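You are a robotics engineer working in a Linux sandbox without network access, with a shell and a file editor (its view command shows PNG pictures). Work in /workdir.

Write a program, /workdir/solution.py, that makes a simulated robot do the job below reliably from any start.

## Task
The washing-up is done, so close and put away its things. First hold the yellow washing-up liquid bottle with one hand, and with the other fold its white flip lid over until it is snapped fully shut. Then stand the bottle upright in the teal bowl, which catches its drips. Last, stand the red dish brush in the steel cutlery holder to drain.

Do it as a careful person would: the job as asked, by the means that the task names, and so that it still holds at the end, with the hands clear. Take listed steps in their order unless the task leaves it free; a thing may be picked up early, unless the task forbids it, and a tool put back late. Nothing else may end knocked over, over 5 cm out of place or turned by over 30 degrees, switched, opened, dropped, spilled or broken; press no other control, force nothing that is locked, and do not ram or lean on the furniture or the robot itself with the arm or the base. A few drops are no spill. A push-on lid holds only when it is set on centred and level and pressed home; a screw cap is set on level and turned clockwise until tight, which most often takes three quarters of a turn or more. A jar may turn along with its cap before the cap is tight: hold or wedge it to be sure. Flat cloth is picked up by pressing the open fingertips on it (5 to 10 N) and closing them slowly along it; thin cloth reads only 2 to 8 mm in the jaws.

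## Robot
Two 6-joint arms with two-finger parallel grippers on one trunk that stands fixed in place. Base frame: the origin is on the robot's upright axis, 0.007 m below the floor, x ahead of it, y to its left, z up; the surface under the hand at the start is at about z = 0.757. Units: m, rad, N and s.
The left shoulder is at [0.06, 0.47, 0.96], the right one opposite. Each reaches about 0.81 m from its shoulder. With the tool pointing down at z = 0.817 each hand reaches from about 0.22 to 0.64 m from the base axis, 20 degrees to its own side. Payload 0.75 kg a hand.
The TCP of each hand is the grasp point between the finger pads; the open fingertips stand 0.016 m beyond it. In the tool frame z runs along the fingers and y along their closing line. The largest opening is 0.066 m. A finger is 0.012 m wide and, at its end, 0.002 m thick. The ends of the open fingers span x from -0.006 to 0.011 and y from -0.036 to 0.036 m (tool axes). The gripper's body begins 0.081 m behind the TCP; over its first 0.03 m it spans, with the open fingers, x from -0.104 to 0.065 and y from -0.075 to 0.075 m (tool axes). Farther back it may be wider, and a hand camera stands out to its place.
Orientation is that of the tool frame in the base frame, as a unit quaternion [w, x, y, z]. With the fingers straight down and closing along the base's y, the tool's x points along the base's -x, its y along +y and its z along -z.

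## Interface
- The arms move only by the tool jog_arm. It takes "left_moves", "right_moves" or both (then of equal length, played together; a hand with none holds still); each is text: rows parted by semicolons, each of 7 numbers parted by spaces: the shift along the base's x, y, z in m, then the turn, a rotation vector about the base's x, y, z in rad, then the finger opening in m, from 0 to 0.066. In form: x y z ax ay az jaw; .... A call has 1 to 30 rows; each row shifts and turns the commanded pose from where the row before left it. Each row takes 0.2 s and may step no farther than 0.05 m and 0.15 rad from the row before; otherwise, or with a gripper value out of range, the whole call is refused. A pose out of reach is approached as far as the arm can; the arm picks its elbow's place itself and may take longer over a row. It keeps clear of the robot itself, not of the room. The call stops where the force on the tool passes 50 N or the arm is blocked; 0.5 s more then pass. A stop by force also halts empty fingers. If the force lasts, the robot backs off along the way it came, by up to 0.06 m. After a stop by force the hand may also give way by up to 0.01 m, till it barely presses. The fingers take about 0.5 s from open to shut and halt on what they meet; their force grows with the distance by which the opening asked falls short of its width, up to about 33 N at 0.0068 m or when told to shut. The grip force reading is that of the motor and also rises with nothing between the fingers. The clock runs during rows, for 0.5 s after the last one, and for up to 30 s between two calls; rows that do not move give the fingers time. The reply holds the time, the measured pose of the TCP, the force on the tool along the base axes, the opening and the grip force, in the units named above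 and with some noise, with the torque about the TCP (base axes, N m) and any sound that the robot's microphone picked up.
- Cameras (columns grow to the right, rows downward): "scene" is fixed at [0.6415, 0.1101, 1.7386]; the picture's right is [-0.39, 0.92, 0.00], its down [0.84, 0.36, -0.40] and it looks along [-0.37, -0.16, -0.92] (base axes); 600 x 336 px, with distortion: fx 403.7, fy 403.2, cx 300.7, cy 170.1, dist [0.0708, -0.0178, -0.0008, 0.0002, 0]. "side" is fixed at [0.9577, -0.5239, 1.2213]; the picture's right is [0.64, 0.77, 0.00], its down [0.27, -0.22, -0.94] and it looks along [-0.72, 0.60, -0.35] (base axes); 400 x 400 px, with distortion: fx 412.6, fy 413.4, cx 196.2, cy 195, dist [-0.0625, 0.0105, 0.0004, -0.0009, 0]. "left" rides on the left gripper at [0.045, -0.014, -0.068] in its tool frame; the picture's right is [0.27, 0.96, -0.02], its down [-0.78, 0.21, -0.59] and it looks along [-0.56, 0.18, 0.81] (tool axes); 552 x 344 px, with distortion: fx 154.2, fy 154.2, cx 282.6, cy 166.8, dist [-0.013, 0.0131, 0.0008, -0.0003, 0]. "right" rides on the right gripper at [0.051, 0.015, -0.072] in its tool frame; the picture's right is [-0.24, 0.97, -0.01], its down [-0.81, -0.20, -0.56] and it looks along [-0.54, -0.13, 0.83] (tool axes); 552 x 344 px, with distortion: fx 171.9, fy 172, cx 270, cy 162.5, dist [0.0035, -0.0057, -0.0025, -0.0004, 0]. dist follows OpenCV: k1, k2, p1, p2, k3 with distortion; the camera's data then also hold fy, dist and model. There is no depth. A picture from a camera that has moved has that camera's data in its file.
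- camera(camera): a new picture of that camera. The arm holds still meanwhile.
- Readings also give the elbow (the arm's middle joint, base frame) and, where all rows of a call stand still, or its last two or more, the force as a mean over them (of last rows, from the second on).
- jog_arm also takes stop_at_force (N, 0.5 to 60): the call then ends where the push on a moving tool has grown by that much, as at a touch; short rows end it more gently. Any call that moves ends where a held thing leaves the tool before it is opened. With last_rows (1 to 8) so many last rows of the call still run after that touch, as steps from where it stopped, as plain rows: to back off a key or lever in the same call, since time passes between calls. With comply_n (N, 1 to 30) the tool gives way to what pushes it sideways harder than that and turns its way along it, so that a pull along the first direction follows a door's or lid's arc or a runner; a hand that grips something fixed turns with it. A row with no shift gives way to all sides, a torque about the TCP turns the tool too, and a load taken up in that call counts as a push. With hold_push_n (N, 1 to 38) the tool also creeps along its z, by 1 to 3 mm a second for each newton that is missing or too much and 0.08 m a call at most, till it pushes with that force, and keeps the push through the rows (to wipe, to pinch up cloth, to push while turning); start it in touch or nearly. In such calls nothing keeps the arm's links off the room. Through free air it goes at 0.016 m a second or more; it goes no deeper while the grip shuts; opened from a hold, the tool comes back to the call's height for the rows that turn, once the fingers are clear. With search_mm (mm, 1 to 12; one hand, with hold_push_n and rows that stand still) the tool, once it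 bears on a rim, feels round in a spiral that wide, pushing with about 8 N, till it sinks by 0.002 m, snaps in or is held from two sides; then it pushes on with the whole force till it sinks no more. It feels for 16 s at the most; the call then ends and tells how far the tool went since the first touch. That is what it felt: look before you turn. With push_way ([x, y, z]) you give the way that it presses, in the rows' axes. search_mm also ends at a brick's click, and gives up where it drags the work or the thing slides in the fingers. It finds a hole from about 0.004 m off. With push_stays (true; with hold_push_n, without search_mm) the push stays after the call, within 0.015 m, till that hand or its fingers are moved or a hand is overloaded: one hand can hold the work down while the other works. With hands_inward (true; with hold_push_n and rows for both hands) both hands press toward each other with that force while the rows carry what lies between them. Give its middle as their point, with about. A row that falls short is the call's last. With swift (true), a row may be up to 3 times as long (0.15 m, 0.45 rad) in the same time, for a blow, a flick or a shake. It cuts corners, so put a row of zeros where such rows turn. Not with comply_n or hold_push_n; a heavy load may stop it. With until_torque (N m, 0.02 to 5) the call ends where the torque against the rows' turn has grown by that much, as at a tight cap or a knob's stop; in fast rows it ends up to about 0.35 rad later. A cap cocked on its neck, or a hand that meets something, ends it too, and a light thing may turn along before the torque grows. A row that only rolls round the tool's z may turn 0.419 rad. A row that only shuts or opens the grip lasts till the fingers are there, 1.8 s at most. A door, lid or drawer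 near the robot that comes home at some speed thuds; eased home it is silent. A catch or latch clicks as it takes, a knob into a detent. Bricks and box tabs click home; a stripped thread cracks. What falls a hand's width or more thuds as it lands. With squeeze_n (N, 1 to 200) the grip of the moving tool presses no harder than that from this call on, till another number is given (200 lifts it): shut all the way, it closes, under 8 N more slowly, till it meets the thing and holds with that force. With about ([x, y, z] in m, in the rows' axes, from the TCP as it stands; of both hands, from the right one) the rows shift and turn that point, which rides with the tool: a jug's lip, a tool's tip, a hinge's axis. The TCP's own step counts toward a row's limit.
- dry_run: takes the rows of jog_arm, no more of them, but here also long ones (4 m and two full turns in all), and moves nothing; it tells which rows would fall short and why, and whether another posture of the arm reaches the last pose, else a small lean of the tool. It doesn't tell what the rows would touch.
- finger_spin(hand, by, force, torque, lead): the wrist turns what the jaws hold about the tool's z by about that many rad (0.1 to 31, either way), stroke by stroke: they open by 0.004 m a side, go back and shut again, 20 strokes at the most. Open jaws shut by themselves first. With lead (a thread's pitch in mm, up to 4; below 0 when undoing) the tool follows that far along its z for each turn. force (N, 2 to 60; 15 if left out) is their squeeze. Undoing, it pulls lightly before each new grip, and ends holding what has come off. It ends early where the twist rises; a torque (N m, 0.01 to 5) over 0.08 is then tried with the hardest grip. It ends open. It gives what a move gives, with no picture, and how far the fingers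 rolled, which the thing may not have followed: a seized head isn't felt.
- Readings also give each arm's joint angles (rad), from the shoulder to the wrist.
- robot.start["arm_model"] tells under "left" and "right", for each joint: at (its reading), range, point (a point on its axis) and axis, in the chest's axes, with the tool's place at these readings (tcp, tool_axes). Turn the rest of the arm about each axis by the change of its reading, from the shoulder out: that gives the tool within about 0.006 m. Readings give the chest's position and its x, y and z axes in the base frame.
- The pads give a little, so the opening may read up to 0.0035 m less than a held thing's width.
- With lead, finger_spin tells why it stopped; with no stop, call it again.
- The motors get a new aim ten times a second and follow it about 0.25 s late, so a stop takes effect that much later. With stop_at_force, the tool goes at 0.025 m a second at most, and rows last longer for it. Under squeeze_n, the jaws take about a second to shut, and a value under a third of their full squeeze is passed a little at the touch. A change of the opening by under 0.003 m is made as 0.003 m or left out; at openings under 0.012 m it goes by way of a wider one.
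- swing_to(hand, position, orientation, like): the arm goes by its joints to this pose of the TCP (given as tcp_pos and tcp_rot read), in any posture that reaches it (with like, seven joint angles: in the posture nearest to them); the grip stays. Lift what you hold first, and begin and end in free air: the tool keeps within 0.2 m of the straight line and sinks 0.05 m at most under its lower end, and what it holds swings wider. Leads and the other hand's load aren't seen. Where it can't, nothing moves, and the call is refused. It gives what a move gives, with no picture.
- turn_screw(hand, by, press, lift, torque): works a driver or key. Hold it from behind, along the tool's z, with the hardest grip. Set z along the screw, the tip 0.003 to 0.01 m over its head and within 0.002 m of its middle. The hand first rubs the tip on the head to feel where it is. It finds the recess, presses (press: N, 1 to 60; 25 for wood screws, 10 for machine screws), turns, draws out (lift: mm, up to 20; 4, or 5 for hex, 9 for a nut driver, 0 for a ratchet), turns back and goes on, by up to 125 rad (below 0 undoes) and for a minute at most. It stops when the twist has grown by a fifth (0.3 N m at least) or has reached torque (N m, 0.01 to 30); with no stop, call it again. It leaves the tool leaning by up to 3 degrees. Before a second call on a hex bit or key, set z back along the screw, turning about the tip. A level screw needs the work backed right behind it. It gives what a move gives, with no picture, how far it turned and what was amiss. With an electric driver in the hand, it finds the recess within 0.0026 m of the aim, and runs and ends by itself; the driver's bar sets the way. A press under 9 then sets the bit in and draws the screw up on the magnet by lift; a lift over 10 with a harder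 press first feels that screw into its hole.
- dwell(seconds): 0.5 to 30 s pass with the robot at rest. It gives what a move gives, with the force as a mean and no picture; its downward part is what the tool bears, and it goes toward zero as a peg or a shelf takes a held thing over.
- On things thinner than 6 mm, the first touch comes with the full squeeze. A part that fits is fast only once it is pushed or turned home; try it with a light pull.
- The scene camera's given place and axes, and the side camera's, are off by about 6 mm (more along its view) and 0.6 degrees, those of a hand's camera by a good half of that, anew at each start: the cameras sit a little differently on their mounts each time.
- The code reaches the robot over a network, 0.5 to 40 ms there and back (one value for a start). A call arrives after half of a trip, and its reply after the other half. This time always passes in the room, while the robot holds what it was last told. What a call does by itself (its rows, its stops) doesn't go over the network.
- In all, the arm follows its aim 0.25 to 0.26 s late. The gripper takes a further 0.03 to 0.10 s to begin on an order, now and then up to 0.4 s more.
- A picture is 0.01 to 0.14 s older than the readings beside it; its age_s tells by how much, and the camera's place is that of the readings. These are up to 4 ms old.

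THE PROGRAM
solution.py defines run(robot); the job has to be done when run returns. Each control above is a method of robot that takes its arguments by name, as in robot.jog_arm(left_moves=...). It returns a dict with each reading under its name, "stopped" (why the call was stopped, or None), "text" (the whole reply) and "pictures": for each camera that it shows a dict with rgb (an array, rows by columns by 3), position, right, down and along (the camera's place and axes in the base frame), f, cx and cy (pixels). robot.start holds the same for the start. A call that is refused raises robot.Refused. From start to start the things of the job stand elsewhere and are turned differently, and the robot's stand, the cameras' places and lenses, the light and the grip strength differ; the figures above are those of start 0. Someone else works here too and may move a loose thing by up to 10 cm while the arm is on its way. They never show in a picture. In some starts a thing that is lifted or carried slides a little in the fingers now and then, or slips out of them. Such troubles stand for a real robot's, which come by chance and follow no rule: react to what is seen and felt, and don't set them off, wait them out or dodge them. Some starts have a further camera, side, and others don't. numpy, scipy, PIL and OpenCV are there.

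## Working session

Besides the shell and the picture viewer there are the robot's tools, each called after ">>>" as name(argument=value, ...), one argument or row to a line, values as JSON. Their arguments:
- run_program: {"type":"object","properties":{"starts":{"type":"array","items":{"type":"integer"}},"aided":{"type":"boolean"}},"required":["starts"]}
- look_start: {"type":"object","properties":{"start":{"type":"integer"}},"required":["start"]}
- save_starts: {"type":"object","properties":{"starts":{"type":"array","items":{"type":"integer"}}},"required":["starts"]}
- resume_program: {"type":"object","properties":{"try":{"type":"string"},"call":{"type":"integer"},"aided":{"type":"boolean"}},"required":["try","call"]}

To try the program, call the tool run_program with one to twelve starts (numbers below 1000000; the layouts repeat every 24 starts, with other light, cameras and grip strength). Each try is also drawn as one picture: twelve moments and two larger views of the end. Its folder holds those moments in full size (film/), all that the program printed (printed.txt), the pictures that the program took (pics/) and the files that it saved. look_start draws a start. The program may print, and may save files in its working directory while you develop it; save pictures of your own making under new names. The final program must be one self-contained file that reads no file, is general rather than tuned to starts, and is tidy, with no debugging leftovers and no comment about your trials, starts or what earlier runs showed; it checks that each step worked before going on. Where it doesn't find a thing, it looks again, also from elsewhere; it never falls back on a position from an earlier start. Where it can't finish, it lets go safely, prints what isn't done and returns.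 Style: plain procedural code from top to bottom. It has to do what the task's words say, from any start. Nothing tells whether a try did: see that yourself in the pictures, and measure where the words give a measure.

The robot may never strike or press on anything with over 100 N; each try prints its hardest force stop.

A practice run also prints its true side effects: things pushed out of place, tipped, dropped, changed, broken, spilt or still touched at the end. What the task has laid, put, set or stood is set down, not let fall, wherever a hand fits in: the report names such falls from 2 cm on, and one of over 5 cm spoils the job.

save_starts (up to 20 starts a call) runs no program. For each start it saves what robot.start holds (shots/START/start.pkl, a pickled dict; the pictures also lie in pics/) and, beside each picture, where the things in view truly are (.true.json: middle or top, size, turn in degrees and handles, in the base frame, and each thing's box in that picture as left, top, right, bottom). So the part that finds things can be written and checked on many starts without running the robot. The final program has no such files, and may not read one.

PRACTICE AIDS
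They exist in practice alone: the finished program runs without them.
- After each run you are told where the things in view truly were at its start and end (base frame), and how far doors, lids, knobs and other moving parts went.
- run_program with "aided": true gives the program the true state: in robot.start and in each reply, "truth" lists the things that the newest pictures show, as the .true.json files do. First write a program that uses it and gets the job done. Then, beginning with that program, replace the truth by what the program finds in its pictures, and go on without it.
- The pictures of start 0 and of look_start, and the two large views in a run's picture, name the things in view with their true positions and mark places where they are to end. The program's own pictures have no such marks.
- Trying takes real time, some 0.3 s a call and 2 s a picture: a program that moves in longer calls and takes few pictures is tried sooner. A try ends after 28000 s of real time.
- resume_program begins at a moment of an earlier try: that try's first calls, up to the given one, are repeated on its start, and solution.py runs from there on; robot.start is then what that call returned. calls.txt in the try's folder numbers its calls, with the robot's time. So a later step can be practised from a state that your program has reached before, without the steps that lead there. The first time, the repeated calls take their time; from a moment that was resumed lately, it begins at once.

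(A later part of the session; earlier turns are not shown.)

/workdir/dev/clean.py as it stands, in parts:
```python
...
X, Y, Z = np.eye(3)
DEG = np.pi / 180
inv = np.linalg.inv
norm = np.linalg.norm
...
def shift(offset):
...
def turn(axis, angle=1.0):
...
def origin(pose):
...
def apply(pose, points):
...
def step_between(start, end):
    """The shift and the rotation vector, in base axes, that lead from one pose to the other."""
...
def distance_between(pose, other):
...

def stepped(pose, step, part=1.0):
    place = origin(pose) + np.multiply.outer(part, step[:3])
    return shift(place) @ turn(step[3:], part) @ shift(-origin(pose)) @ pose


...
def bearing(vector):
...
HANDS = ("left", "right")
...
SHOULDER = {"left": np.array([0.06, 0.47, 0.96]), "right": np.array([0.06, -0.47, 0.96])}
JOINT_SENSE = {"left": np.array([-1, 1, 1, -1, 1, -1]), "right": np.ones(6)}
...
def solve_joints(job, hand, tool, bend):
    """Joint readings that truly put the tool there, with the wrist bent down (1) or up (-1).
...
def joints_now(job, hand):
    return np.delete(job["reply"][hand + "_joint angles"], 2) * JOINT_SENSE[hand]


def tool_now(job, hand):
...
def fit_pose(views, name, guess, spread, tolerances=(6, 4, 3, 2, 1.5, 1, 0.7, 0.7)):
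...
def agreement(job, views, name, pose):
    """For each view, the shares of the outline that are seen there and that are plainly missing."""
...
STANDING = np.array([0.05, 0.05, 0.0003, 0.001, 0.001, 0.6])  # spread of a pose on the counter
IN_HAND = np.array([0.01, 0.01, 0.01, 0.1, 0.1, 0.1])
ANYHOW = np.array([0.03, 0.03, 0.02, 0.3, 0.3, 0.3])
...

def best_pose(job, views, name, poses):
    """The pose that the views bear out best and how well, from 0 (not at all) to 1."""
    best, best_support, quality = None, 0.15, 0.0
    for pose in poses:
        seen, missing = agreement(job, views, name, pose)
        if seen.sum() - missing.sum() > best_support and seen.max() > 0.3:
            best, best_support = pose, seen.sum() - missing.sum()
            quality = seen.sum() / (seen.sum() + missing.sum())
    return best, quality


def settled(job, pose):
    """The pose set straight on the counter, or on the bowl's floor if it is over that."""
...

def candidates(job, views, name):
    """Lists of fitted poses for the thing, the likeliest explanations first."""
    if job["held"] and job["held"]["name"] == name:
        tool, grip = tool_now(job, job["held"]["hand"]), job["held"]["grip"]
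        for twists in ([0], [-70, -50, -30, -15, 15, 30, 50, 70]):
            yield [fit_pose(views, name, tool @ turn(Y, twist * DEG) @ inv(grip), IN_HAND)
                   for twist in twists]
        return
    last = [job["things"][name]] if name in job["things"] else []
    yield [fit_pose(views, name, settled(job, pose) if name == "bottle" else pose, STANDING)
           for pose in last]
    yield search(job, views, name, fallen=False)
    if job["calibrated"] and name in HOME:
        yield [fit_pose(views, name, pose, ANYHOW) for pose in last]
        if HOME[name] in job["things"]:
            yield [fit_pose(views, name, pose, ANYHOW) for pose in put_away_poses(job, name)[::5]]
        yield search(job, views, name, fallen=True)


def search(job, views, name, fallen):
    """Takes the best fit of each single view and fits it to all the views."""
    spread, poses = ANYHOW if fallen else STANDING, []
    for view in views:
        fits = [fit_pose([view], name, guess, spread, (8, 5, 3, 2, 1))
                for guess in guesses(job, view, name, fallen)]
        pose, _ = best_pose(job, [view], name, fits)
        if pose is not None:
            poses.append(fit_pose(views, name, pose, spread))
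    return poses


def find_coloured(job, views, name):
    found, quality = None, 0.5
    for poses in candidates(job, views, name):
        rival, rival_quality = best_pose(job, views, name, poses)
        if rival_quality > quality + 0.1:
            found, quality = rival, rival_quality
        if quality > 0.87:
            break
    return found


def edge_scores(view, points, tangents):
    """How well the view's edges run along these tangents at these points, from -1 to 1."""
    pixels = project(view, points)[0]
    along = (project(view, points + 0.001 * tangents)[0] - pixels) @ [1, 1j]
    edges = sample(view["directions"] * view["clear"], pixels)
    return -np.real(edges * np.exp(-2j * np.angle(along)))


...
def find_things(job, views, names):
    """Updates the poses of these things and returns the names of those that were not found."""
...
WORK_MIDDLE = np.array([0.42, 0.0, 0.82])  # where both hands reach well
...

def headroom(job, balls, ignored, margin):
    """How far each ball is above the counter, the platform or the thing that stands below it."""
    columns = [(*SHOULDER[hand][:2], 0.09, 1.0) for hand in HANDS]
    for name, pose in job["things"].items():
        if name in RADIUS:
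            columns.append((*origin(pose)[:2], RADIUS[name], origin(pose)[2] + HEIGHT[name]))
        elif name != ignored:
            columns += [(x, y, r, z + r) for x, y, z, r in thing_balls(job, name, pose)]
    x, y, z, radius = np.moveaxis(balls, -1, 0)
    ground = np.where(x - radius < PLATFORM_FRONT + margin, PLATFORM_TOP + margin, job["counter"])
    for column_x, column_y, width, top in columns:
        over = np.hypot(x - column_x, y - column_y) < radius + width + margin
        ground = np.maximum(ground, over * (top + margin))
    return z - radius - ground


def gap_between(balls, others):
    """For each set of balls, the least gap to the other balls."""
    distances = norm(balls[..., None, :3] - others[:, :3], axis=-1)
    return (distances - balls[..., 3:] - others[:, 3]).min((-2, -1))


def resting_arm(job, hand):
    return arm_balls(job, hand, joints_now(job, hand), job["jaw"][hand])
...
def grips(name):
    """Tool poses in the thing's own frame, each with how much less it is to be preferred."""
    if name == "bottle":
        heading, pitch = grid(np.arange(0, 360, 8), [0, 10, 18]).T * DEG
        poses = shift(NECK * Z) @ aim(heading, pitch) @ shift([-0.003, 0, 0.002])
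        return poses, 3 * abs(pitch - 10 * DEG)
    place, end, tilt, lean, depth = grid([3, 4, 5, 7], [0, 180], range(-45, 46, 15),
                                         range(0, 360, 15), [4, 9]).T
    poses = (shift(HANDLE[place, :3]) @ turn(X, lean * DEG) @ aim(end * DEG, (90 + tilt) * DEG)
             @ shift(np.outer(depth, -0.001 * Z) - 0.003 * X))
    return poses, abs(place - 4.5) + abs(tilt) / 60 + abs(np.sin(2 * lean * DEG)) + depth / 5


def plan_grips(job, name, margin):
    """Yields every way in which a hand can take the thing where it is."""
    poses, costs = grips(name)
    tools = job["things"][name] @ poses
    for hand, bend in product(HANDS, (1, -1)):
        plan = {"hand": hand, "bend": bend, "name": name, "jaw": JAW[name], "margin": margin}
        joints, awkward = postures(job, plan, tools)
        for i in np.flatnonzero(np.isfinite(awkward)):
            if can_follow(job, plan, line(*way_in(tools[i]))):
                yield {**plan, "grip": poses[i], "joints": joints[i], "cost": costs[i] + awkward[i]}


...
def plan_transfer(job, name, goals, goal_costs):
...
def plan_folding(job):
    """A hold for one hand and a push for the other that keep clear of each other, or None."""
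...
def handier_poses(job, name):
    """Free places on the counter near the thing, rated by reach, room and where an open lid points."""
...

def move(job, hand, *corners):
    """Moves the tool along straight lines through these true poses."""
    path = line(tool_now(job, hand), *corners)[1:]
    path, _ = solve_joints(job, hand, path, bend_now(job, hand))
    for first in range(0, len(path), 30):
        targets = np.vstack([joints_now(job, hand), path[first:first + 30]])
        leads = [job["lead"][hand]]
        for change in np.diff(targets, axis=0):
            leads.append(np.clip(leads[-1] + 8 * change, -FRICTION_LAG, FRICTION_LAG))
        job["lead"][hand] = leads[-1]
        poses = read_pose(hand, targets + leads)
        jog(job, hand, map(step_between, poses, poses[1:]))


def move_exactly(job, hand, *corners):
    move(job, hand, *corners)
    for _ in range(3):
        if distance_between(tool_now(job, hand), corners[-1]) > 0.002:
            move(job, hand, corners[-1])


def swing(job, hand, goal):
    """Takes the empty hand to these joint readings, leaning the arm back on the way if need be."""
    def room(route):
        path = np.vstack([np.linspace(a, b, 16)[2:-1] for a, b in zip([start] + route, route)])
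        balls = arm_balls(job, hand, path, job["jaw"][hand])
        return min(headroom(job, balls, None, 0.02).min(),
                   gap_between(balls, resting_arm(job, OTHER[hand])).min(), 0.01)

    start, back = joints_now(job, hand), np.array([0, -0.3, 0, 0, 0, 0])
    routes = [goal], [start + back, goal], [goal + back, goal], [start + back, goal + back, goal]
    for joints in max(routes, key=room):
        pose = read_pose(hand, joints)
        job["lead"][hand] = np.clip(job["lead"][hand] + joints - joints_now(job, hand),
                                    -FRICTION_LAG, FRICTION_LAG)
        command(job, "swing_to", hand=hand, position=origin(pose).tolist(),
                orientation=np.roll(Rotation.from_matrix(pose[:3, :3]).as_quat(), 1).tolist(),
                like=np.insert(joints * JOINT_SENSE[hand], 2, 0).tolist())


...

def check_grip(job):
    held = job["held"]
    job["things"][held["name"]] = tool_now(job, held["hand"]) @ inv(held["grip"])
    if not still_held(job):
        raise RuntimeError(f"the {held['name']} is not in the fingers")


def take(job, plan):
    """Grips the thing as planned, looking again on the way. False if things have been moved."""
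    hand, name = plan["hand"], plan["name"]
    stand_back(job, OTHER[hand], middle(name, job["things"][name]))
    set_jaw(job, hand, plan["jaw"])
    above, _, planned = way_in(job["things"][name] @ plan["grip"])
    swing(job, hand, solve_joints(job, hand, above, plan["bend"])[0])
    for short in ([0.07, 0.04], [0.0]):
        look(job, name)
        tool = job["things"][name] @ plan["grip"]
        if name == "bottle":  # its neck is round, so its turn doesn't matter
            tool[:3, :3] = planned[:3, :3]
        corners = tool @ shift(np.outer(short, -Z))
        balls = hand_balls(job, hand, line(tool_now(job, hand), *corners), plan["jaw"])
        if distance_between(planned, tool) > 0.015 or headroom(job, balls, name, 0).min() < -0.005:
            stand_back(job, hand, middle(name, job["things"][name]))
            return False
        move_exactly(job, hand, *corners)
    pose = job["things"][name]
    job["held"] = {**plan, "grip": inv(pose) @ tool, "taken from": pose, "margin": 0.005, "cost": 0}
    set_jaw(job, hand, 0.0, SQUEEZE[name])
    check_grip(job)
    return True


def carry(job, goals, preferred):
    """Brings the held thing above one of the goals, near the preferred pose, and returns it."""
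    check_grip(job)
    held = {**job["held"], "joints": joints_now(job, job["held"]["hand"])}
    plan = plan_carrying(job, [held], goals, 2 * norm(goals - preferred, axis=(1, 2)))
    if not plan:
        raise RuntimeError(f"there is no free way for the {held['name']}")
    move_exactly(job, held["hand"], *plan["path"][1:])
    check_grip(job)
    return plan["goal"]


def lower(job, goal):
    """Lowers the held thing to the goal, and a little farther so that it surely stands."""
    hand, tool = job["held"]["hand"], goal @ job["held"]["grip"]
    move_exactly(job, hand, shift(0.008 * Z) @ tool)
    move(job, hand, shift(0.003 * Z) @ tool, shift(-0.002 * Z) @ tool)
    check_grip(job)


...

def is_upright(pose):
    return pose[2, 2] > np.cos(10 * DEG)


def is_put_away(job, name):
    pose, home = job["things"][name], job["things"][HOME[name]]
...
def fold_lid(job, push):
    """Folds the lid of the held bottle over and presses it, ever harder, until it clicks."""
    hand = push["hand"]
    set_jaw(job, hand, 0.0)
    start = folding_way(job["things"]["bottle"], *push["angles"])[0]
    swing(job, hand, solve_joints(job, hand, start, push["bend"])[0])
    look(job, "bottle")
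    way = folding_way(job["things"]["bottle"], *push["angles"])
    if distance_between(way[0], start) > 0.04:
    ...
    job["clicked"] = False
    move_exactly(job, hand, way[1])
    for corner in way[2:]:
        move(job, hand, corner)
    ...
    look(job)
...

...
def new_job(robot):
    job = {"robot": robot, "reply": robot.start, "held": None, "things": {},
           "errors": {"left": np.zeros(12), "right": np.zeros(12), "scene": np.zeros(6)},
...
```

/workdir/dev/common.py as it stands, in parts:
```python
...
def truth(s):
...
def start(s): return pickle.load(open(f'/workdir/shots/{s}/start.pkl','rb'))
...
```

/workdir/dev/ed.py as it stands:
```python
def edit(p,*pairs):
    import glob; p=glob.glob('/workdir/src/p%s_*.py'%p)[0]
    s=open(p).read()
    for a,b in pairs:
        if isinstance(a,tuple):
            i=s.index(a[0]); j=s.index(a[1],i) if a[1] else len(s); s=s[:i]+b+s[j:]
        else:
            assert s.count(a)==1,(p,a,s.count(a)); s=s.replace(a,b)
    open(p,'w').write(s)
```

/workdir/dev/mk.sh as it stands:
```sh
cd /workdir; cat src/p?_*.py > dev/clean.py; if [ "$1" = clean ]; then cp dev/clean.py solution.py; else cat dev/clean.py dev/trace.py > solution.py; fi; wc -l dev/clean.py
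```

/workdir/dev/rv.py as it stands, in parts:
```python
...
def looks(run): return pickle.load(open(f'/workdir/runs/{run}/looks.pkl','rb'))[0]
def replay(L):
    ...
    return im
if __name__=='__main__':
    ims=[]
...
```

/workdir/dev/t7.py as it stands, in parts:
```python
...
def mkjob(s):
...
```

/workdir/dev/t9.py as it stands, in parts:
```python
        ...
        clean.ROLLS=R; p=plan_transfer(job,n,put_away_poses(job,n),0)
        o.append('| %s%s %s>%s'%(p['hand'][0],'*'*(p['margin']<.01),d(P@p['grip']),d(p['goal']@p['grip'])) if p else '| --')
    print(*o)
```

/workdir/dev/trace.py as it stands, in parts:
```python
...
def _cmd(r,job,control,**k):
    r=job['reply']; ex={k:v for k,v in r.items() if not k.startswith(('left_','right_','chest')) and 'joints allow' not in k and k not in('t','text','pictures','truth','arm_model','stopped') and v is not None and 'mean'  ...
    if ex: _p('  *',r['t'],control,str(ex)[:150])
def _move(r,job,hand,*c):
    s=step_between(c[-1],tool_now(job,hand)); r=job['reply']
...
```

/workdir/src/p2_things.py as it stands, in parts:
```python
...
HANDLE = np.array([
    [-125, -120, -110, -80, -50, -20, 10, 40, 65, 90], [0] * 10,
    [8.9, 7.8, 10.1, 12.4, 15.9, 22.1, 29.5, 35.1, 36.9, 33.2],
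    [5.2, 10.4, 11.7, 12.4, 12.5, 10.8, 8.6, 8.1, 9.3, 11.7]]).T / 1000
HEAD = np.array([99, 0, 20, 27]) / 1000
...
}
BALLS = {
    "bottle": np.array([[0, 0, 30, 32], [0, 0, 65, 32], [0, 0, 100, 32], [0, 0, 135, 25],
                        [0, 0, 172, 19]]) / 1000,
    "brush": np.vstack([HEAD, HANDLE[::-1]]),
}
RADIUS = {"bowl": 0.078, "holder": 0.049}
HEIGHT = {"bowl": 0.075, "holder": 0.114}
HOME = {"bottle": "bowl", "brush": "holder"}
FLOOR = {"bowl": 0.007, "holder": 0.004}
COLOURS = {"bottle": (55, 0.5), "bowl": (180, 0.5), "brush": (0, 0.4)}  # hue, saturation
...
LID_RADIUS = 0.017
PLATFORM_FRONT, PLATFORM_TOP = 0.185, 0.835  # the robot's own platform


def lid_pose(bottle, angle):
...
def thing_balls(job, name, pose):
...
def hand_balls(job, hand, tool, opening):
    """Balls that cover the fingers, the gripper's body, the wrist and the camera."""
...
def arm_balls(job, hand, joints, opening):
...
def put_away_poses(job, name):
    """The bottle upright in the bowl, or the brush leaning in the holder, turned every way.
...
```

```bash
cd /workdir; grep -n -B7 -A2 '!!' runs/010_start0/trace.txt | cut -c1-170; grep -E 'PLAN|FOLD' runs/010_start0/trace.txt; grep -B4 '!!' runs/010_start16/trace.txt | cut -c1-170
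```

```text
98-LOOK 14 187.2 bote[1,3,0]y108 t0 q0.96 bowe[1,4,0] q0.92 brue[2,3,0]y83 t0 q0.96 hole[4,4,0] q1.24 lid 5 (0 y112) 0.9s
99-PLAN brush right b1 m0.02 c4.7 q[0.5 0.5 2.4 1.6 0.8 0.7] [499,-227,866]y-168
100-  swing 190.4 l [147,246,1075] dq0.5
101-  jaw r 0.045 0.045 0.0
102-  swing 193.4 r [287,-256,895] dq0.7
103-LOOK 15 194.4 bote[2,3,0]y108 t0 q0.86 bowe[2,4,1] q0.94 brue[3,1,0]y83 t0 q1.00 hole[2,4,0] q0.66 lid 5 (0 y112) 1.0s
104-  * 196.9 jog_arm {'stops so far': '1, the hardest at 60 N', 'stopped in row 3 (right hand)': 'the force on the tool passed its limit at 60 N (the readings are from a
105:  !! command the arm stopped: stopped in row 3 (right hand): the force on the tool passed its limit at 60 N (the readings are from after the stop); the commanded pose
106-  * 198.0 swing_to {'stops so far': '1, the hardest at 60 N'}
107-  swing 198.0 l [208,283,1074] dq0.5
--
157-  * 249.1 jog_arm {'stops so far': '1, the hardest at 60 N'}
158-  jaw r 0.045 0.045 0.0
159-  * 251.0 swing_to {'stops so far': '1, the hardest at 60 N'}
160-  swing 251.0 r [289,-257,895] dq0.4
161-  * 252.0 dwell {'stops so far': '1, the hardest at 60 N'}
162-LOOK 19 252.0 bote[2,3,0]y106 t0 q0.86 bow[487,167,765] q0.95 brue[3,2,0]y83 t0 q1.00 hole[2,4,0] q0.70 lid 5 (0 y112) 1.1s
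163-  * 254.5 jog_arm {'stops so far': '2, the hardest at 83 N', 'stopped in row 3 (right hand)': 'the force on the tool passed its limit at 83 N (the readings are from a
164:  !! command the arm stopped: stopped in row 3 (right hand): the force on the tool passed its limit at 83 N (the readings are from after the stop); the commanded pose
165-  * 255.6 swing_to {'stops so far': '2, the hardest at 83 N'}
166-  swing 255.6 l [208,282,1074] dq0.6
FOLD None
PLAN bottle right b-1 m0.02 c0.4 q[ 1.2  0.8  1.5  1.7 -1.5 -0.9] [439,-73,757]y75
FOLD ['right b-1 m0.02 c0.0 q[ 1.1  0.7  1.7  1.4 -1.1 -0.8]', 'left b1 m0.02 c-0.4 ang[ 0. 48.]']
PLAN bottle left b-1 m0.02 c0.1 q[-1.2  0.9  1.2 -1.4 -0.9  1. ] [486,167,765]y108
PLAN brush right b1 m0.02 c4.7 q[0.5 0.5 2.4 1.6 0.8 0.7] [499,-227,866]y-168
PLAN brush right b1 m0.02 c4.7 q[0.5 0.5 2.4 1.6 0.8 0.7] [499,-227,866]y-168
PLAN brush right b1 m0.02 c2.8 q[ 0.9  0.4  2.1 -0.   0.7  2.5] [499,-253,866]y167
  move 131.6 l 1 [447,287,930] e [0,-1,-3] r0.4 F [-1,1,-12] o 0.0272 q [-1.75 -1.4   0.71]
  move 132.3 l 1 [447,287,930] e [-1,2,-3] r0.3 F [8,-12,-13] o 0.0272 q [-1.75 -1.4   0.71]
  move 133.8 l 2 [447,287,920] e [1,-2,4] r1.0 F [-7,9,1] o 0.0272 q [-1.74 -1.4   0.68]
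LOOK 9 134.8 bote[8,8,-4]y-96 t0 q0.00 bow[447,291,766] q0.94 brue[44,114,97]y-17 t65 q0.86 hole[6,1,1] q0.51 lid 5 (0 y-63) 1.5s
  !! take_in the bottle is not to be seen
```

```bash
cd /workdir; grep -n -E ' 19[4-8]\.' runs/010_start0/calls.txt | cut -c1-420; ls runs/010_start0/pics | wc -l;  ls runs/010_start0/film; cd dev; python rv.py 010_start0:15: 010_start16:9:bottle 010_start16:8:bottle
```

```text
158:158 194.4 s dwell
159:159 194.4 s camera
160:160 194.5 s camera
161:161 194.5 s camera
162:162 196.9 s jog_arm
163:163 198.0 s swing_to
164:164 198.9 s jog_arm
224
00_0s.png
01_28s.png
02_52s.png
03_95s.png
04_123s.png
05_156s.png
06_187s.png
07_243s.png
08_281s.png
09_311s.png
10_334s.png
11_357s.png
010_start16:9:bottle [0.   0.29 0.07] [0.   0.04 0.08]
010_start16:8:bottle [0.   0.27 0.43] [0.   0.08 0.22]
```

View /workdir/pics/a.png

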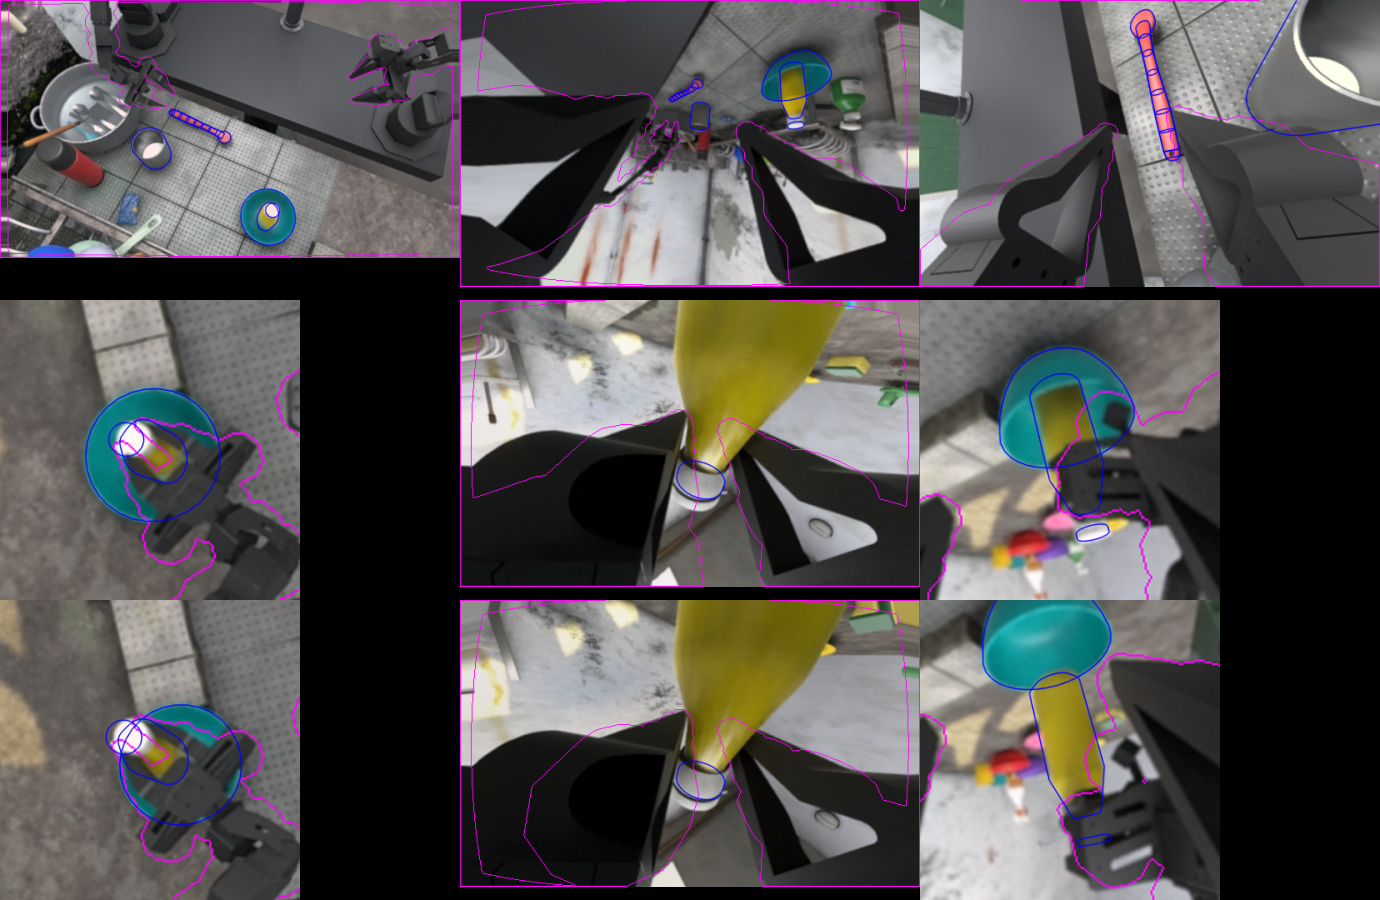

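```bash
cd /workdir/dev; cat > t11.py <<'EOF'
from t7 import *
import collections,os
D=collections.defaultdict(list)
for s in sorted(map(int,os.listdir('../shots'))):
    T=truth(s); job=mkjob(s)
    for k,t in T.items():
        if 'centre' not in t or k in('washing-up liquid bottle','flip lid','dish brush','teal bowl','steel spoon holder'): continue
        c=np.array(t['centre']); g=apply(job['things']['brush'],HANDLE[[4],:3])[0]
        D[k].append([*t['size'],*(np.array(t.get('foot_top_z',[0,0]))-job['counter']),c[0],c[1],*[norm((c-p)[:2]) for p in (origin(job['things']['bottle']),origin(job['things']['bowl']),g,origin(job['things']['holder']))]])
print('size3 foot top x y | d: bottle bowl brush holder')
for k,v in D.items(): v=np.array(v)*1000; print(k,len(v),'\n ',v.min(0).round().astype(int),'\n ',v.max(0).round().astype(int))
EOF
python t11.py; python - <<'EOF'
from rv import *
job,V=replay(looks('010_start0')[15]); T=shift(-0.03*Z)@tool_now(job,'right'); b=hand_balls(job,'right',T,.045)
print(np.c_[norm(b[:,:2]-[.385,-.485],axis=1)-b[:,3],b[:,2]-b[:,3]-job['counter']][10:].T*1000)
EOF
```

```text
[[207.7  166.6  190.99 133.04 132.31 100.29  74.9  119.5  110.74 190.56]
 [140.84 119.79 164.19 136.28 150.56 179.38 206.77 118.94  95.02 172.35]]Traceback (most recent call last):
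  File "/workdir/dev/t11.py", line 9, in <module>
    D[k].append([*t['size'],*(np.array(t.get('foot_top_z',[0,0]))-job['counter']),c[0],c[1],*[norm((c-p)[:2]) for p in (origin(job['things']['bottle']),origin(job['things']['bowl']),g,origin(job['things']['holder']))]])
                  ~^^^^^^^^
KeyError: 'size'
```

```bash
cd /workdir/dev; sed -i "s/if 'centre' not in t or/if 'centre' not in t or 'size' not in t or/" t11.py; python t11.py
```

```text
size3 foot top x y | d: bottle bowl brush holder
flask cup 12 
  [  74   72   66  199  265  441 -532  306  199  359  173] 
  [ 74  72  66 199 265 638 545 424 570 688 639]
vacuum flask 9 
  [  76   76  253    0  253  441 -458  306  199  359  173] 
  [ 76  76 253   0 253 614 544 424 570 687 638]
big wash pot 14 
  [ 284  359  126    0  126  375 -557  379  550  277  227] 
  [ 284  359  126    0  127  497 -397  518  733  565  343]
steel wok turner 17 
  [ 317   76   19   -6  207  456 -583  325  569  263  199] 
  [ 317   76   19   -5  207  575 -373  472  738  548  342]
soap dispenser 1 
  [  78   50  137    0  137  598 -330  311  591  431  244] 
  [  78   50  137    0  137  598 -330  311  591  431  244]
small white bowl 1 
  [ 114  114   52  135  217  741 -193  386  520  453  368] 
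  [ 114  114   52  135  217  741 -193  386  520  453  368]
blue bowl 1 
  [ 157  157   76  114  279  800 -299  472  636  519  420] 
  [ 157  157   76  114  279  800 -299  472  636  519  420]
mint green pan 1 
  [ 366  208   57   52  224  728 -186  372  506  440  357] 
  [ 366  208   57   52  224  728 -186  372  506  440  357]
tumbler 2 
  [  80   78   92    0   92  377 -326  370  271  503  236] 
  [ 80  78  92   0  92 600 584 484 515 506 587]
```

```bash
cd /workdir/dev; python - <<'EOF'
from ed import edit
edit(4,
(('def headroom','def gap_between'),'''def headroom(job, balls, ignored, margin):
    """How far each ball is above the counter, the platform or the thing that stands below it.

    To the sides of the job's things and beyond them, other dishes are taken to stand.
    """
    columns = {"shoulders": np.array([(*SHOULDER[hand][:2], 0.91, 0.09) for hand in HANDS])}
    for name, pose in job["things"].items():
        columns[name] = thing_balls(job, name, pose)
    things = np.vstack([columns[name] for name in job["things"]] + [np.r_[WORK_MIDDLE, 0]])
    _, right = np.min(things[:, :2] - things[:, 3:], 0) - 0.045
    far, left = np.max(things[:, :2] + things[:, 3:], 0) + 0.045
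    x, y, z, radius = np.moveaxis(balls, -1, 0)
    outside = np.max([x - far, y - left, right - y], 0) + radius > 0
    ground = np.maximum(job["counter"] + outside * DISHES_HEIGHT,
                        (x - radius < PLATFORM_FRONT + margin) * (PLATFORM_TOP + margin))
    columns.pop(ignored, None)
    for column_x, column_y, column_z, width in np.vstack(list(columns.values())):
        over = np.hypot(x - column_x, y - column_y) < radius + width + margin
        ground = np.maximum(ground, over * (column_z + width + margin))
    return z - radius - ground


'''),
('''    tools = job["things"][name] @ poses
''','''    tools = job["things"][name] @ poses
    for failed in job["failed grips"]:
        costs = costs + 5 * (norm((tools - failed) * [1, 1, 1, 10], axis=(1, 2)) < 0.6)
'''),
('abs(tilt) / 60','abs(tilt) / 20'))
edit(2,('''    "brush": np.vstack([HEAD, HANDLE[::-1]]),
}
RADIUS = {"bowl": 0.078, "holder": 0.049}
HEIGHT = {"bowl": 0.075, "holder": 0.114}
''','''    "brush": np.vstack([HEAD, HANDLE[::-1]]),
    **{name: np.array([[0, 0, HEIGHT[name] - RADIUS[name], RADIUS[name]]]) for name in RADIUS},
}
'''),('''BALLS = {''','''RADIUS = {"bowl": 0.078, "holder": 0.049}
HEIGHT = {"bowl": 0.075, "holder": 0.114}
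BALLS = {'''),('''# the robot's own platform
''','''# the robot's own platform
DISHES_HEIGHT = 0.14
'''))
edit(3,
('def best_pose(job, views, name, poses):','def best_pose(job, views, name, poses, least_support=0.15):'),
('None, 0.15, 0.0','None, least_support, 0.0'),
(' and seen.max() > 0.3:',':'),
('best_pose(job, [view], name, fits)','best_pose(job, [view], name, fits, 0.2)'),
(('def find_coloured','def edge_scores'),'''def find_coloured(job, views, name):
    """The thing's pose, or None. A glimpse confirms the expected pose; another needs more."""
    found, quality = None, 0.5
    for rank, poses in enumerate(candidates(job, views, name)):
        rival, rival_quality = best_pose(job, views, name, poses, 0.4 if rank else 0.1)
        if rival_quality > quality + 0.1:
            found, quality = rival, rival_quality
        if quality > 0.87:
            break
    return found


'''))
edit(5,
('def move(job, hand, *corners):','def move(job, hand, *corners, **options):'),
('poses, poses[1:]))','poses, poses[1:]), **options)'),
(('def move_exactly','def swing'),'''def move_gently(job, hand, *corners):
    """Moves slowly, stops at any firm touch, and makes up for what the soft joints fall short."""
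    for _ in range(4):
        move(job, hand, *corners, stop_at_force=35)
        corners = corners[-1:]
        if distance_between(tool_now(job, hand), corners[-1]) < 0.002:
            break


'''))
edit(6,
('        move_exactly(job, hand, *corners)','        move_gently(job, hand, *corners)'),
('move_exactly(job, held["hand"]','move(job, held["hand"]'),
('move_exactly(job, hand, shift(0.008','move_gently(job, hand, shift(0.008'),
('move_exactly(job, hand, way[1])','move_gently(job, hand, way[1])'),
('''    swing(job, hand, solve_joints(job, hand, above''','''    job["failed grips"].append(planned)  # until it has worked
    swing(job, hand, solve_joints(job, hand, above'''),
('''    check_grip(job)
    return True''','''    check_grip(job)
    job["failed grips"].pop()
    return True'''),
('"held": None, "things": {},','"things": {}, "held": None, "failed grips": [],'))
s=open('trace.py').read()
s=s.replace("def _move(r,job,hand,*c):","def _move(r,job,hand,*c,**k):").replace("'arm_model','stopped')","'arm_model','stopped','stops so far')")
open('trace.py','w').write(s)
EOF
sed -i 's/^ROLLS = .*/ROLLS = (0, 90, 180, 270)/' ../src/p2_things.py; sh mk.sh
cat > t7.py <<'EOF'
import sys,time
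from common import *
from clean import *
np.set_printoptions(suppress=True,precision=1,linewidth=200)
N={'bottle':'washing-up liquid bottle','bowl':'bowl','brush':'dish brush','holder':'spoon holder'}
class R: pass
def mkjob(s):
    r=R(); r.start=start(s); job=new_job(r); T=truth(s); z=T[N['bowl']]['top'][2]-0.007; job['counter']=z
    job['things']={n:shift(T[N[n]].get('centre',T[N[n]].get('top'))[:2]+[z])@turn(Z,T[N[n]]['yaw']*DEG) for n in N}
    job['reply']=dict(job['reply']); O=[]
    for k,r in (('big wash pot',.142),('flask cup',.04),('tumbler',.04),('soap dispenser',.04)):
        if k in T and 'size' in T[k]:
            c=np.array(T[k]['centre']); O.append((*c[:2],r,T[k]['foot_top_z'][1]))
            if r>.1: O+=[(*(c+a*.14*turn(Z,T[k]['yaw']*DEG)[:3,1])[:2],.042,T[k]['foot_top_z'][1]) for a in(-1,1)]
    job['others']=O
    for h in HANDS: job['reply'][h+'_joint angles']=np.insert(np.array([bearing(WORK_MIDDLE-SHOULDER[h]),-.86,2.33,0,.9,0])*JOINT_SENSE[h],2,0)
    return job
def d(T): return '%d/%d'%(bearing(T[:3,2])/DEG,-np.arcsin(T[2,2])/DEG)
def clr(job,p,T):
    b=arm_balls(job,p['hand'],solve_joints(job,p['hand'],T,p['bend'])[0],p['jaw'])
    c=min([np.maximum(np.hypot(b[:,0]-x,b[:,1]-y)-r-b[:,3],b[:,2]-b[:,3]-top).min() for x,y,r,top in job['others']]+[1])
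    return d(T)+('(CLOSE%d)'%(c*1000) if c<.025 else '')
def sim(job):
    o=[]
    for k in range(4):
        p=plan_folding(job) if is_upright(job['things']['bottle']) else None
        if p: o.append('fold %s%s %s sl%s'%(p[0]['hand'][0],'*'*(p[0]['margin']<.01),clr(job,p[0],job['things']['bottle']@p[0]['grip']),np.degrees(p[1]['angles']).round())); break
        p=plan_transfer(job,'bottle',*handier_poses(job,'bottle'))
        if not p: o.append('NOTURN'); break
        st=step_between(job['things']['bottle'],p['goal']); o.append('turn %s %d %dmm'%(p['hand'][0],st[5]/DEG,norm(st[:3])*1000)); job['things']['bottle']=p['goal']
    else: o.append('NOFOLD')
    job['shut']=True; job['lid']=0
    for n in('bottle','brush'):
      for k in range(3):
        p=plan_transfer(job,n,put_away_poses(job,n),0)
        if p: o.append('| %s%s %s>%s'%(p['hand'][0],'*'*(p['margin']<.01),clr(job,p,job['things'][n]@p['grip']),clr(job,p,p['goal']@p['grip']))+(' x%d up%.1f'%(p['grip'][0,3]*1000,p['goal'][2,2]) if n=='brush' else '')); job['things'][n]=p['goal']; break
        p=plan_transfer(job,n,*handier_poses(job,n))
        if not p: o.append('| NO '+n); break
        o.append('| shift'); job['things'][n]=p['goal']
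      else: o.append('NO '+n)
    return ' '.join(o)
if __name__=='__main__':
  for s in range(int(sys.argv[1]),24,2):
    t0=time.time(); job=mkjob(s); print(s,sim(job),'%.0fs'%(time.time()-t0))
EOF
(python t7.py 0 > /tmp/a &  python t7.py 1 > /tmp/b; wait); cat /tmp/a /tmp/b | sort -n
```

```text
1203 dev/clean.py
0 turn r 84 40mm fold r 2/9 sl[12. 48.] | l -12/9>8/9 | r* 84/90>-8/5 x-17 up0.1 3s
1 fold r 27/9 sl[-12.  48.] | l -4/9>7/10 | r* 176/74>-17/11 x-17 up0.1 1s
2 fold l -39/0 sl[12. 48.] | r -6/10>20/10 | r* 180/74>-18/11 x-23 up0.1 2s
3 fold l -19/9 sl[12. 48.] | l -11/9>16/9 | r 102/90>-8/5 x-47 up0.1 2s
4 fold l -4/9 sl[-12.  48.] | l -12/18>7/18 | r -173/74>-19/27 x-53 up0.5 1s
5 fold r 56/9 sl[ 0. 48.] | r -7/10>19/10 | r 80/89>-15/5(CLOSE21) x-47 up0.1 2s
6 turn r -15 40mm fold r 30/9 sl[ 0. 38.] | r -1/9>7/10 | r 85/89>-20/5 x-47 up0.1 1s
7 fold l -28/9 sl[12. 48.] | l -13/18>11/18 | r 96/90>-24/28 x-53 up0.5 2s
8 fold l 2/9 sl[-24.  48.] | l 2/9>15/9 | l 176/74>5/11 x-47 up0.1 1s
9 fold l -2/9 sl[-12.  38.] | l -9/9>12/9 | r 38/90>-27/5 x-47 up0.1 1s
10 fold r 2/9 sl[12. 38.] | l -12/9>8/9 | r* -144/56>-20/30 x-25 up0.1 1s
11 fold r 1/9 sl[24. 48.] | l -6/18>0/18 | shift | r* 0/90>-20/5 x-53 up0.1 4s
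12 fold l -59/10 sl[ 0. 48.] | l 4/9>3/9 | r -93/74>11/43 x-53 up0.5 2s
13 fold r 64/10 sl[-12.  48.] | l 7/10>19/10 | r* 99/90>-15/5 x-17 up0.1 2s
14 fold l -10/9 sl[-35.  48.] | l -10/9>7/10 | r 93/90>-8/5 x-47 up0.1 2s
15 fold r 28/9 sl[-12.  48.] | l -3/9>-4/9 | r 51/90>-32/5 x-47 up0.1 1s
16 fold l -24/9 sl[12. 48.] | l -8/9>11/9 | r 89/75>0/43 x-48 up0.5 1s
17 fold r 35/9 sl[ 0. 48.] | l -19/18>4/17 | r* 94/89>-32/5 x-17 up0.1 1s
18 fold l -27/9 sl[12. 48.] | r -4/9>7/9 | r 85/89>-20/5 x-47 up0.1 1s
19 turn l 99 39mm fold r 9/9 sl[ 0. 48.] | l 0/9>3/9 | r 101/90>-8/5 x-47 up0.1 2s
20 fold r -1/9 sl[12. 48.] | l -8/9>8/9 | r -95/74>0/43 x-53 up0.5 2s
21 turn r -94 0mm fold l -9/9 sl[ 0. 48.] | l -8/18>-12/18 | r -166/74>-19/27 x-53 up0.5 2s
22 fold r 20/9 sl[ 0. 48.] | l -19/9>7/10 | r* 95/90>-8/5 x-17 up0.1 2s
23 turn r 68 80mm fold r 9/9 sl[ 0. 48.] | l -15/9>11/9 | r 174/74>-10/0 x-47 up0.1 2s
```

```bash
cd /workdir/dev; cat > t12.py <<'EOF'
import time
from rv import *
N={'bottle':'washing-up liquid bottle','bowl':'teal bowl','brush':'dish brush','holder':'steel spoon holder'}; H={'bottle':.09,'brush':.02,'bowl':.038,'holder':.058}
for run in sys.argv[1:]:
    o=[]; t0=time.time(); Ls=looks(run)
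    for i,L in enumerate(Ls):
        job,V=replay(L); T={t['name']:t for t in job['reply'].get('truth') or []}; T.update(L[2] if isinstance(L[2],dict) else {})
        old=dict(job['things']); miss=find_things(job,V,('holder',*COLOURS))
        for n in N:
            if n in miss: o.append('%d:-%s%s'%(i,n,'!'*(n in L[2]))); continue
            P=job['things'][n]; c=apply(P,H[n]*Z[None])[0]
            if N[n] in T:
                e=c-T[N[n]]['centre']
                if norm(e)>.014: o.append('%d:%s e%s'%(i,n,(e*1000).round().astype(int)))
            elif n in old and distance_between(old[n],P)>.012: o.append('%d:%s moved%d'%(i,n,distance_between(old[n],P)*1000))
            if n=='bottle' and P[2,2]<np.cos(5*DEG): o.append('%d:tilt%d(%s)'%(i,np.arccos(P[2,2])/DEG,T.get(N[n],{}).get('tilt')))
    print(run,len(Ls),'%.1fs'%((time.time()-t0)/len(Ls)),' '.join(o))
EOF
(python t12.py 010_start0 010_start7 009_start13 > /tmp/a &  python t12.py 010_start10 010_start16 009_start7 > /tmp/b; wait); cat /tmp/a /tmp/b; for s in 0 7 10 16; do grep LOOK ../runs/010_start$s/trace.txt | tail -3 | cut -d' ' -f2,9-13; done
```

```text
010_start0 28 1.8s 11:-brush 12:tilt7(None) 12:-brush
010_start7 20 1.4s 12:bottle e[ -3  10 -19] 12:tilt5(None)
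009_start13 33 1.5s 12:tilt6(None) 13:tilt9(None) 24:tilt5(None) 25:tilt5(None)
010_start10 17 1.4s 9:tilt6(None)
010_start16 18 1.7s 9:tilt7(None) 9:brush e[ 44 114  97] 15:bottle e[  9   5 -11] 15:tilt11(None)
009_start7 57 2.0s 4:brush e[  2 -50  -1]
25 brue[5,3,1]y168 t69 q0.83 hole[4,3,0] q0.76
26 brue[5,4,1]y168 t65 q0.87 hole[4,1,0] q0.40
27 brue[9,3,6]y165 t52 q0.82 hole[4,4,0] q1.09
17 brue[0,1,-1]y-177 t67 q0.87 hol[460,-222,754] q0.68
18 brue[0,3,2]y173 t58 q0.77 hol[462,-223,754] q0.33
19 brue[2,2,3]y173 t58 q0.72 hol[462,-223,754] q0.98
14 brue[-1,0,-1]y-151 t62 q0.91 hole[0,-1,-2] q0.89
15 brue[-1,0,-1]y-155 t61 q0.99 hole[0,-1,-2] q0.88
16 brue[-1,1,0]y-158 t53 q0.99 hole[-1,0,-2] q1.26
15 brue[6,1,2]y179 t60 q0.98 hol[448,-191,763] q1.05
16 brue[9,0,3]y179 t62 q0.96 hol[448,-191,763] q0.51
17 brue[8,2,4]y-179 t62 q0.86 hole[7,1,1] q1.07
```

```bash
cd /workdir/dev; python rv.py 010_start16:9: 010_start7:12:bottle 010_start16:15:bottle 010_start7:19:brush
```

```text
010_start7:12:bottle [0.38 0.32 0.51] [0.   0.04 0.15]
010_start16:15:bottle [0.55 0.   0.  ] [0. 0. 0.]
010_start7:19:brush [0.71 0.33 0.49] [0.1  0.29 0.21]
```

View /workdir/pics/a.png

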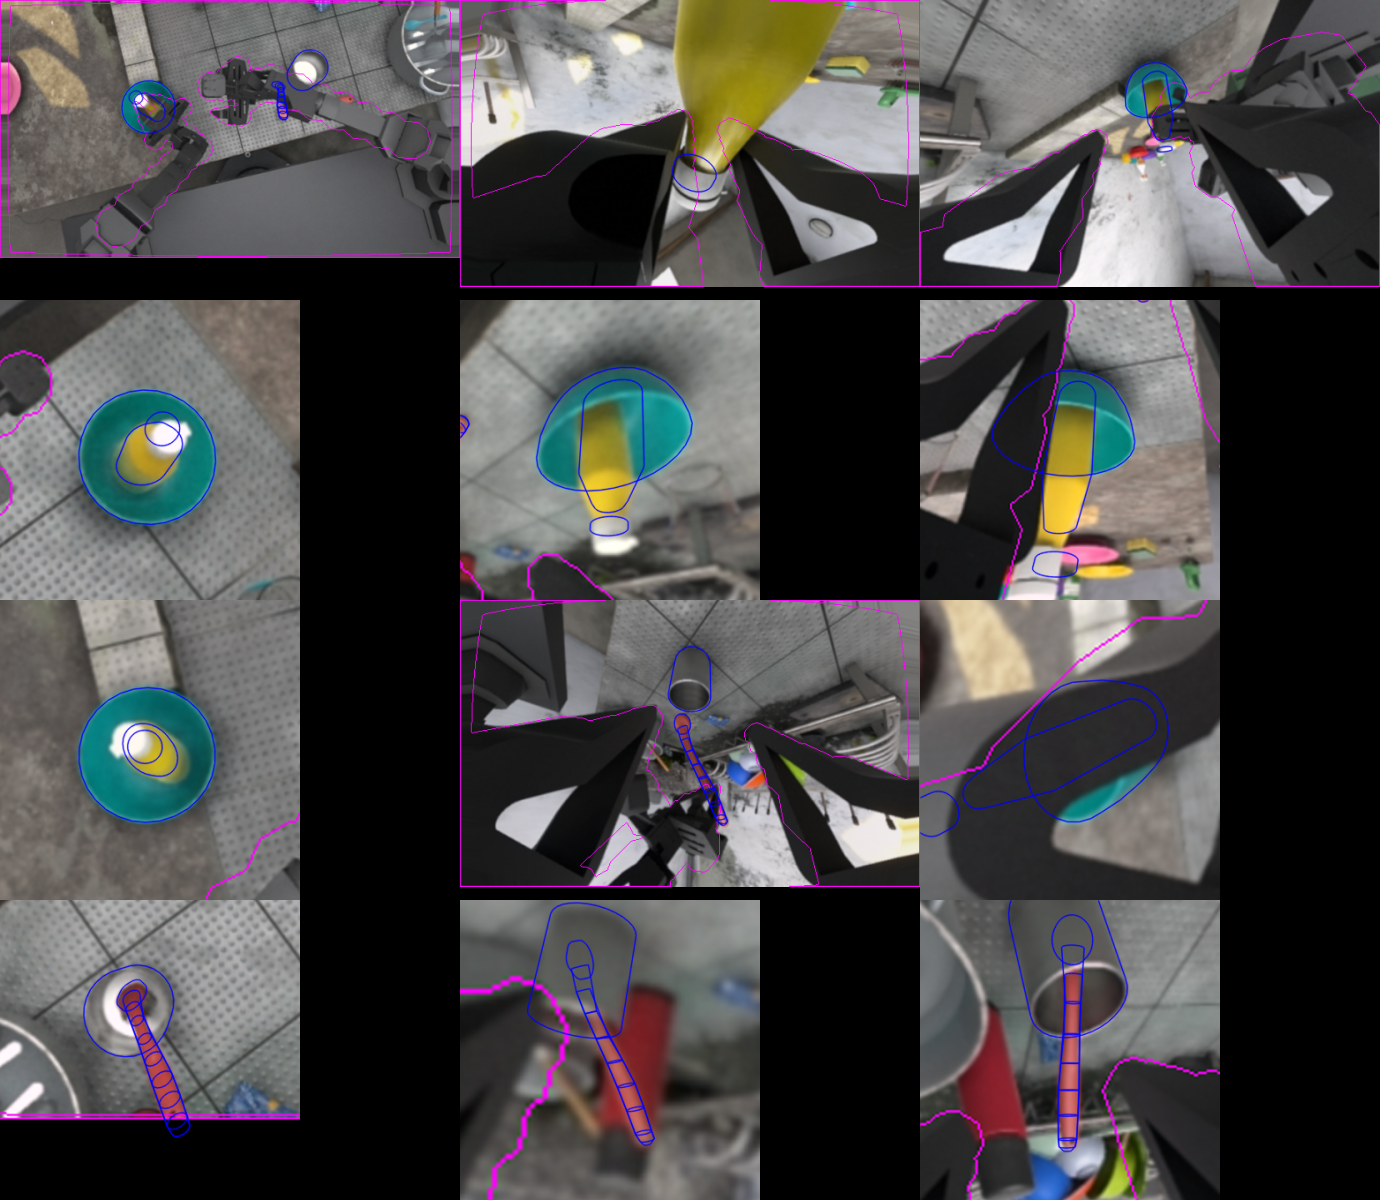

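```bash
cd /workdir/dev; python - <<'EOF'
from ed import edit
edit(3,
(('def candidates','def search'),''),
(('def find_coloured','def edge_scores'),'''def find_held(job, views, name):
    """The pose of the thing in the fingers, where it may have slid or swung, or None."""
    tool, grip = tool_now(job, job["held"]["hand"]), job["held"]["grip"]
    poses = [fit_pose(views, name, tool @ inv(grip), IN_HAND)]
    if best_pose(job, views, name, poses)[1] < 0.8:
        poses += [fit_pose(views, name, tool @ turn(Y, twist * DEG) @ inv(grip), IN_HAND)
                  for twist in (-70, -50, -30, -15, 15, 30, 50, 70)]
    pose, quality = best_pose(job, views, name, poses)
    return pose if quality > 0.6 else None


def find_coloured(job, views, name):
    """The thing's pose, or None: where it was, else moved along the counter, else lying anyhow."""
    if job["held"] and job["held"]["name"] == name:
        return find_held(job, views, name)
    last = [job["things"][name]] if name in job["things"] else []
    poses = [fit_pose(views, name, settled(job, pose), STANDING) for pose in last]
    if name == "brush":
        poses += [fit_pose(views, name, pose, ANYHOW) for pose in last if not is_upright(pose)]
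    if best_pose(job, views, name, poses)[1] < 0.87:
        poses += search(job, views, name, fallen=False)
    pose, quality = best_pose(job, views, name, poses)
    gone = not last or agreement(job, views, name, last[0])[1].sum() > 0.25
    if quality <= 0.6 and gone and job["calibrated"] and name in HOME:
        if HOME[name] in job["things"]:
            last.extend(put_away_poses(job, name)[::5])
        poses = [fit_pose(views, name, pose, ANYHOW) for pose in last]
        pose, quality = best_pose(job, views, name, poses + search(job, views, name, fallen=True))
    return pose if quality > 0.6 else None


'''),
('least_support=0.15','least_support=0.1'),('fits, 0.2)','fits, 0.25)'))
edit(6,('''def is_upright(pose):
    return pose[2, 2] > np.cos(10 * DEG)


''',''))
edit(1,('def stepped(','''def is_upright(pose):
    return pose[2, 2] > np.cos(10 * DEG)


def stepped('''))
s=open('t12.py').read()
s=s.replace("o=[]; t0","Q={n:[] for n in COLOURS}; o=[]; t0").replace("            if N[n] in T:","            if n in Q: Q[n].append(best_pose(job,V,n,[P])[1])\n            if N[n] in T:").replace("' '.join(o))","' '.join(o),*['%s %.2f/%.2f'%(n,np.mean(q),np.min(q)) for n,q in Q.items()])")
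open('t12.py','w').write(s)
EOF
cat > reg.sh <<'EOF'
cd /workdir/dev; (python t12.py 010_start0 010_start7 009_start13 > /tmp/a &  python t12.py 010_start10 010_start16 009_start7 > /tmp/b; wait); cat /tmp/a /tmp/b
EOF
sh mk.sh; sh reg.sh; python - <<'EOF'
from ed import edit
edit(3,('''    level = np.where(peak > 0, np.maximum(tint, 0) - peak / 2, -10)
''','''    trough = np.clip(cv2.erode(tint, np.ones((5, 5))), -0.6 * peak, 0)
    level = np.where(peak > 0, tint - (peak + trough) / 2, -10)
'''))
EOF
sh mk.sh; sh reg.sh
```

```text
1203 dev/clean.py
010_start0 28 1.6s 11:-brush 12:tilt7(None) 12:-brush bottle 0.91/0.62 bowl 0.92/0.81 brush 0.97/0.82
010_start7 20 1.4s  bottle 0.86/0.66 bowl 0.92/0.87 brush 0.94/0.73
009_start13 33 1.5s 12:tilt6(None) 13:tilt9(None) 25:tilt5(None) bottle 0.93/0.78 bowl 0.91/0.83 brush 0.97/0.88
010_start10 17 1.4s 9:tilt6(None) bottle 0.91/0.75 bowl 0.93/0.88 brush 0.95/0.91
010_start16 18 1.7s 8:tilt6(None) 9:tilt7(None) 9:-brush 15:bottle e[-17 -20   0] bottle 0.88/0.71 bowl 0.89/0.81 brush 0.96/0.74
009_start7 57 1.8s 4:brush e[  2 -50  -1] bottle 0.87/0.75 bowl 0.92/0.87 brush 0.93/0.81
1204 dev/clean.py
010_start0 28 1.6s 11:-brush 12:tilt12(None) 12:-brush bottle 0.94/0.74 bowl 0.92/0.82 brush 0.97/0.84
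010_start7 20 1.5s  bottle 0.89/0.68 bowl 0.92/0.87 brush 0.94/0.73
009_start13 33 1.5s 12:tilt6(None) 13:tilt8(None) 24:tilt5(None) bottle 0.94/0.81 bowl 0.91/0.84 brush 0.97/0.88
010_start10 17 1.5s  bottle 0.92/0.81 bowl 0.93/0.88 brush 0.96/0.91
010_start16 18 1.7s 9:tilt10(None) 9:-brush 15:bottle e[-10 -17   0] bottle 0.91/0.79 bowl 0.89/0.80 brush 0.96/0.78
009_start7 57 1.7s 4:brush e[  2 -50  -1] bottle 0.90/0.74 bowl 0.91/0.87 brush 0.94/0.81
```

```bash
cd /workdir/dev; sed -i 's/np.cos(10 \* DEG)/np.cos(20 * DEG)/' ../src/p1_geometry.py; sh mk.sh; cat > sm.sh <<'EOF'
cd /workdir; for d in runs/$1_*; do echo "== $d"; grep -E 'PLAN brush|!!|Trace|Error' $d/trace.txt | cut -c1-150; grep LOOK $d/trace.txt | tail -3 | grep -oE 'bru.* lid' | tr '\n' ' '; echo; done
EOF
```

```text
1204 dev/clean.py
```

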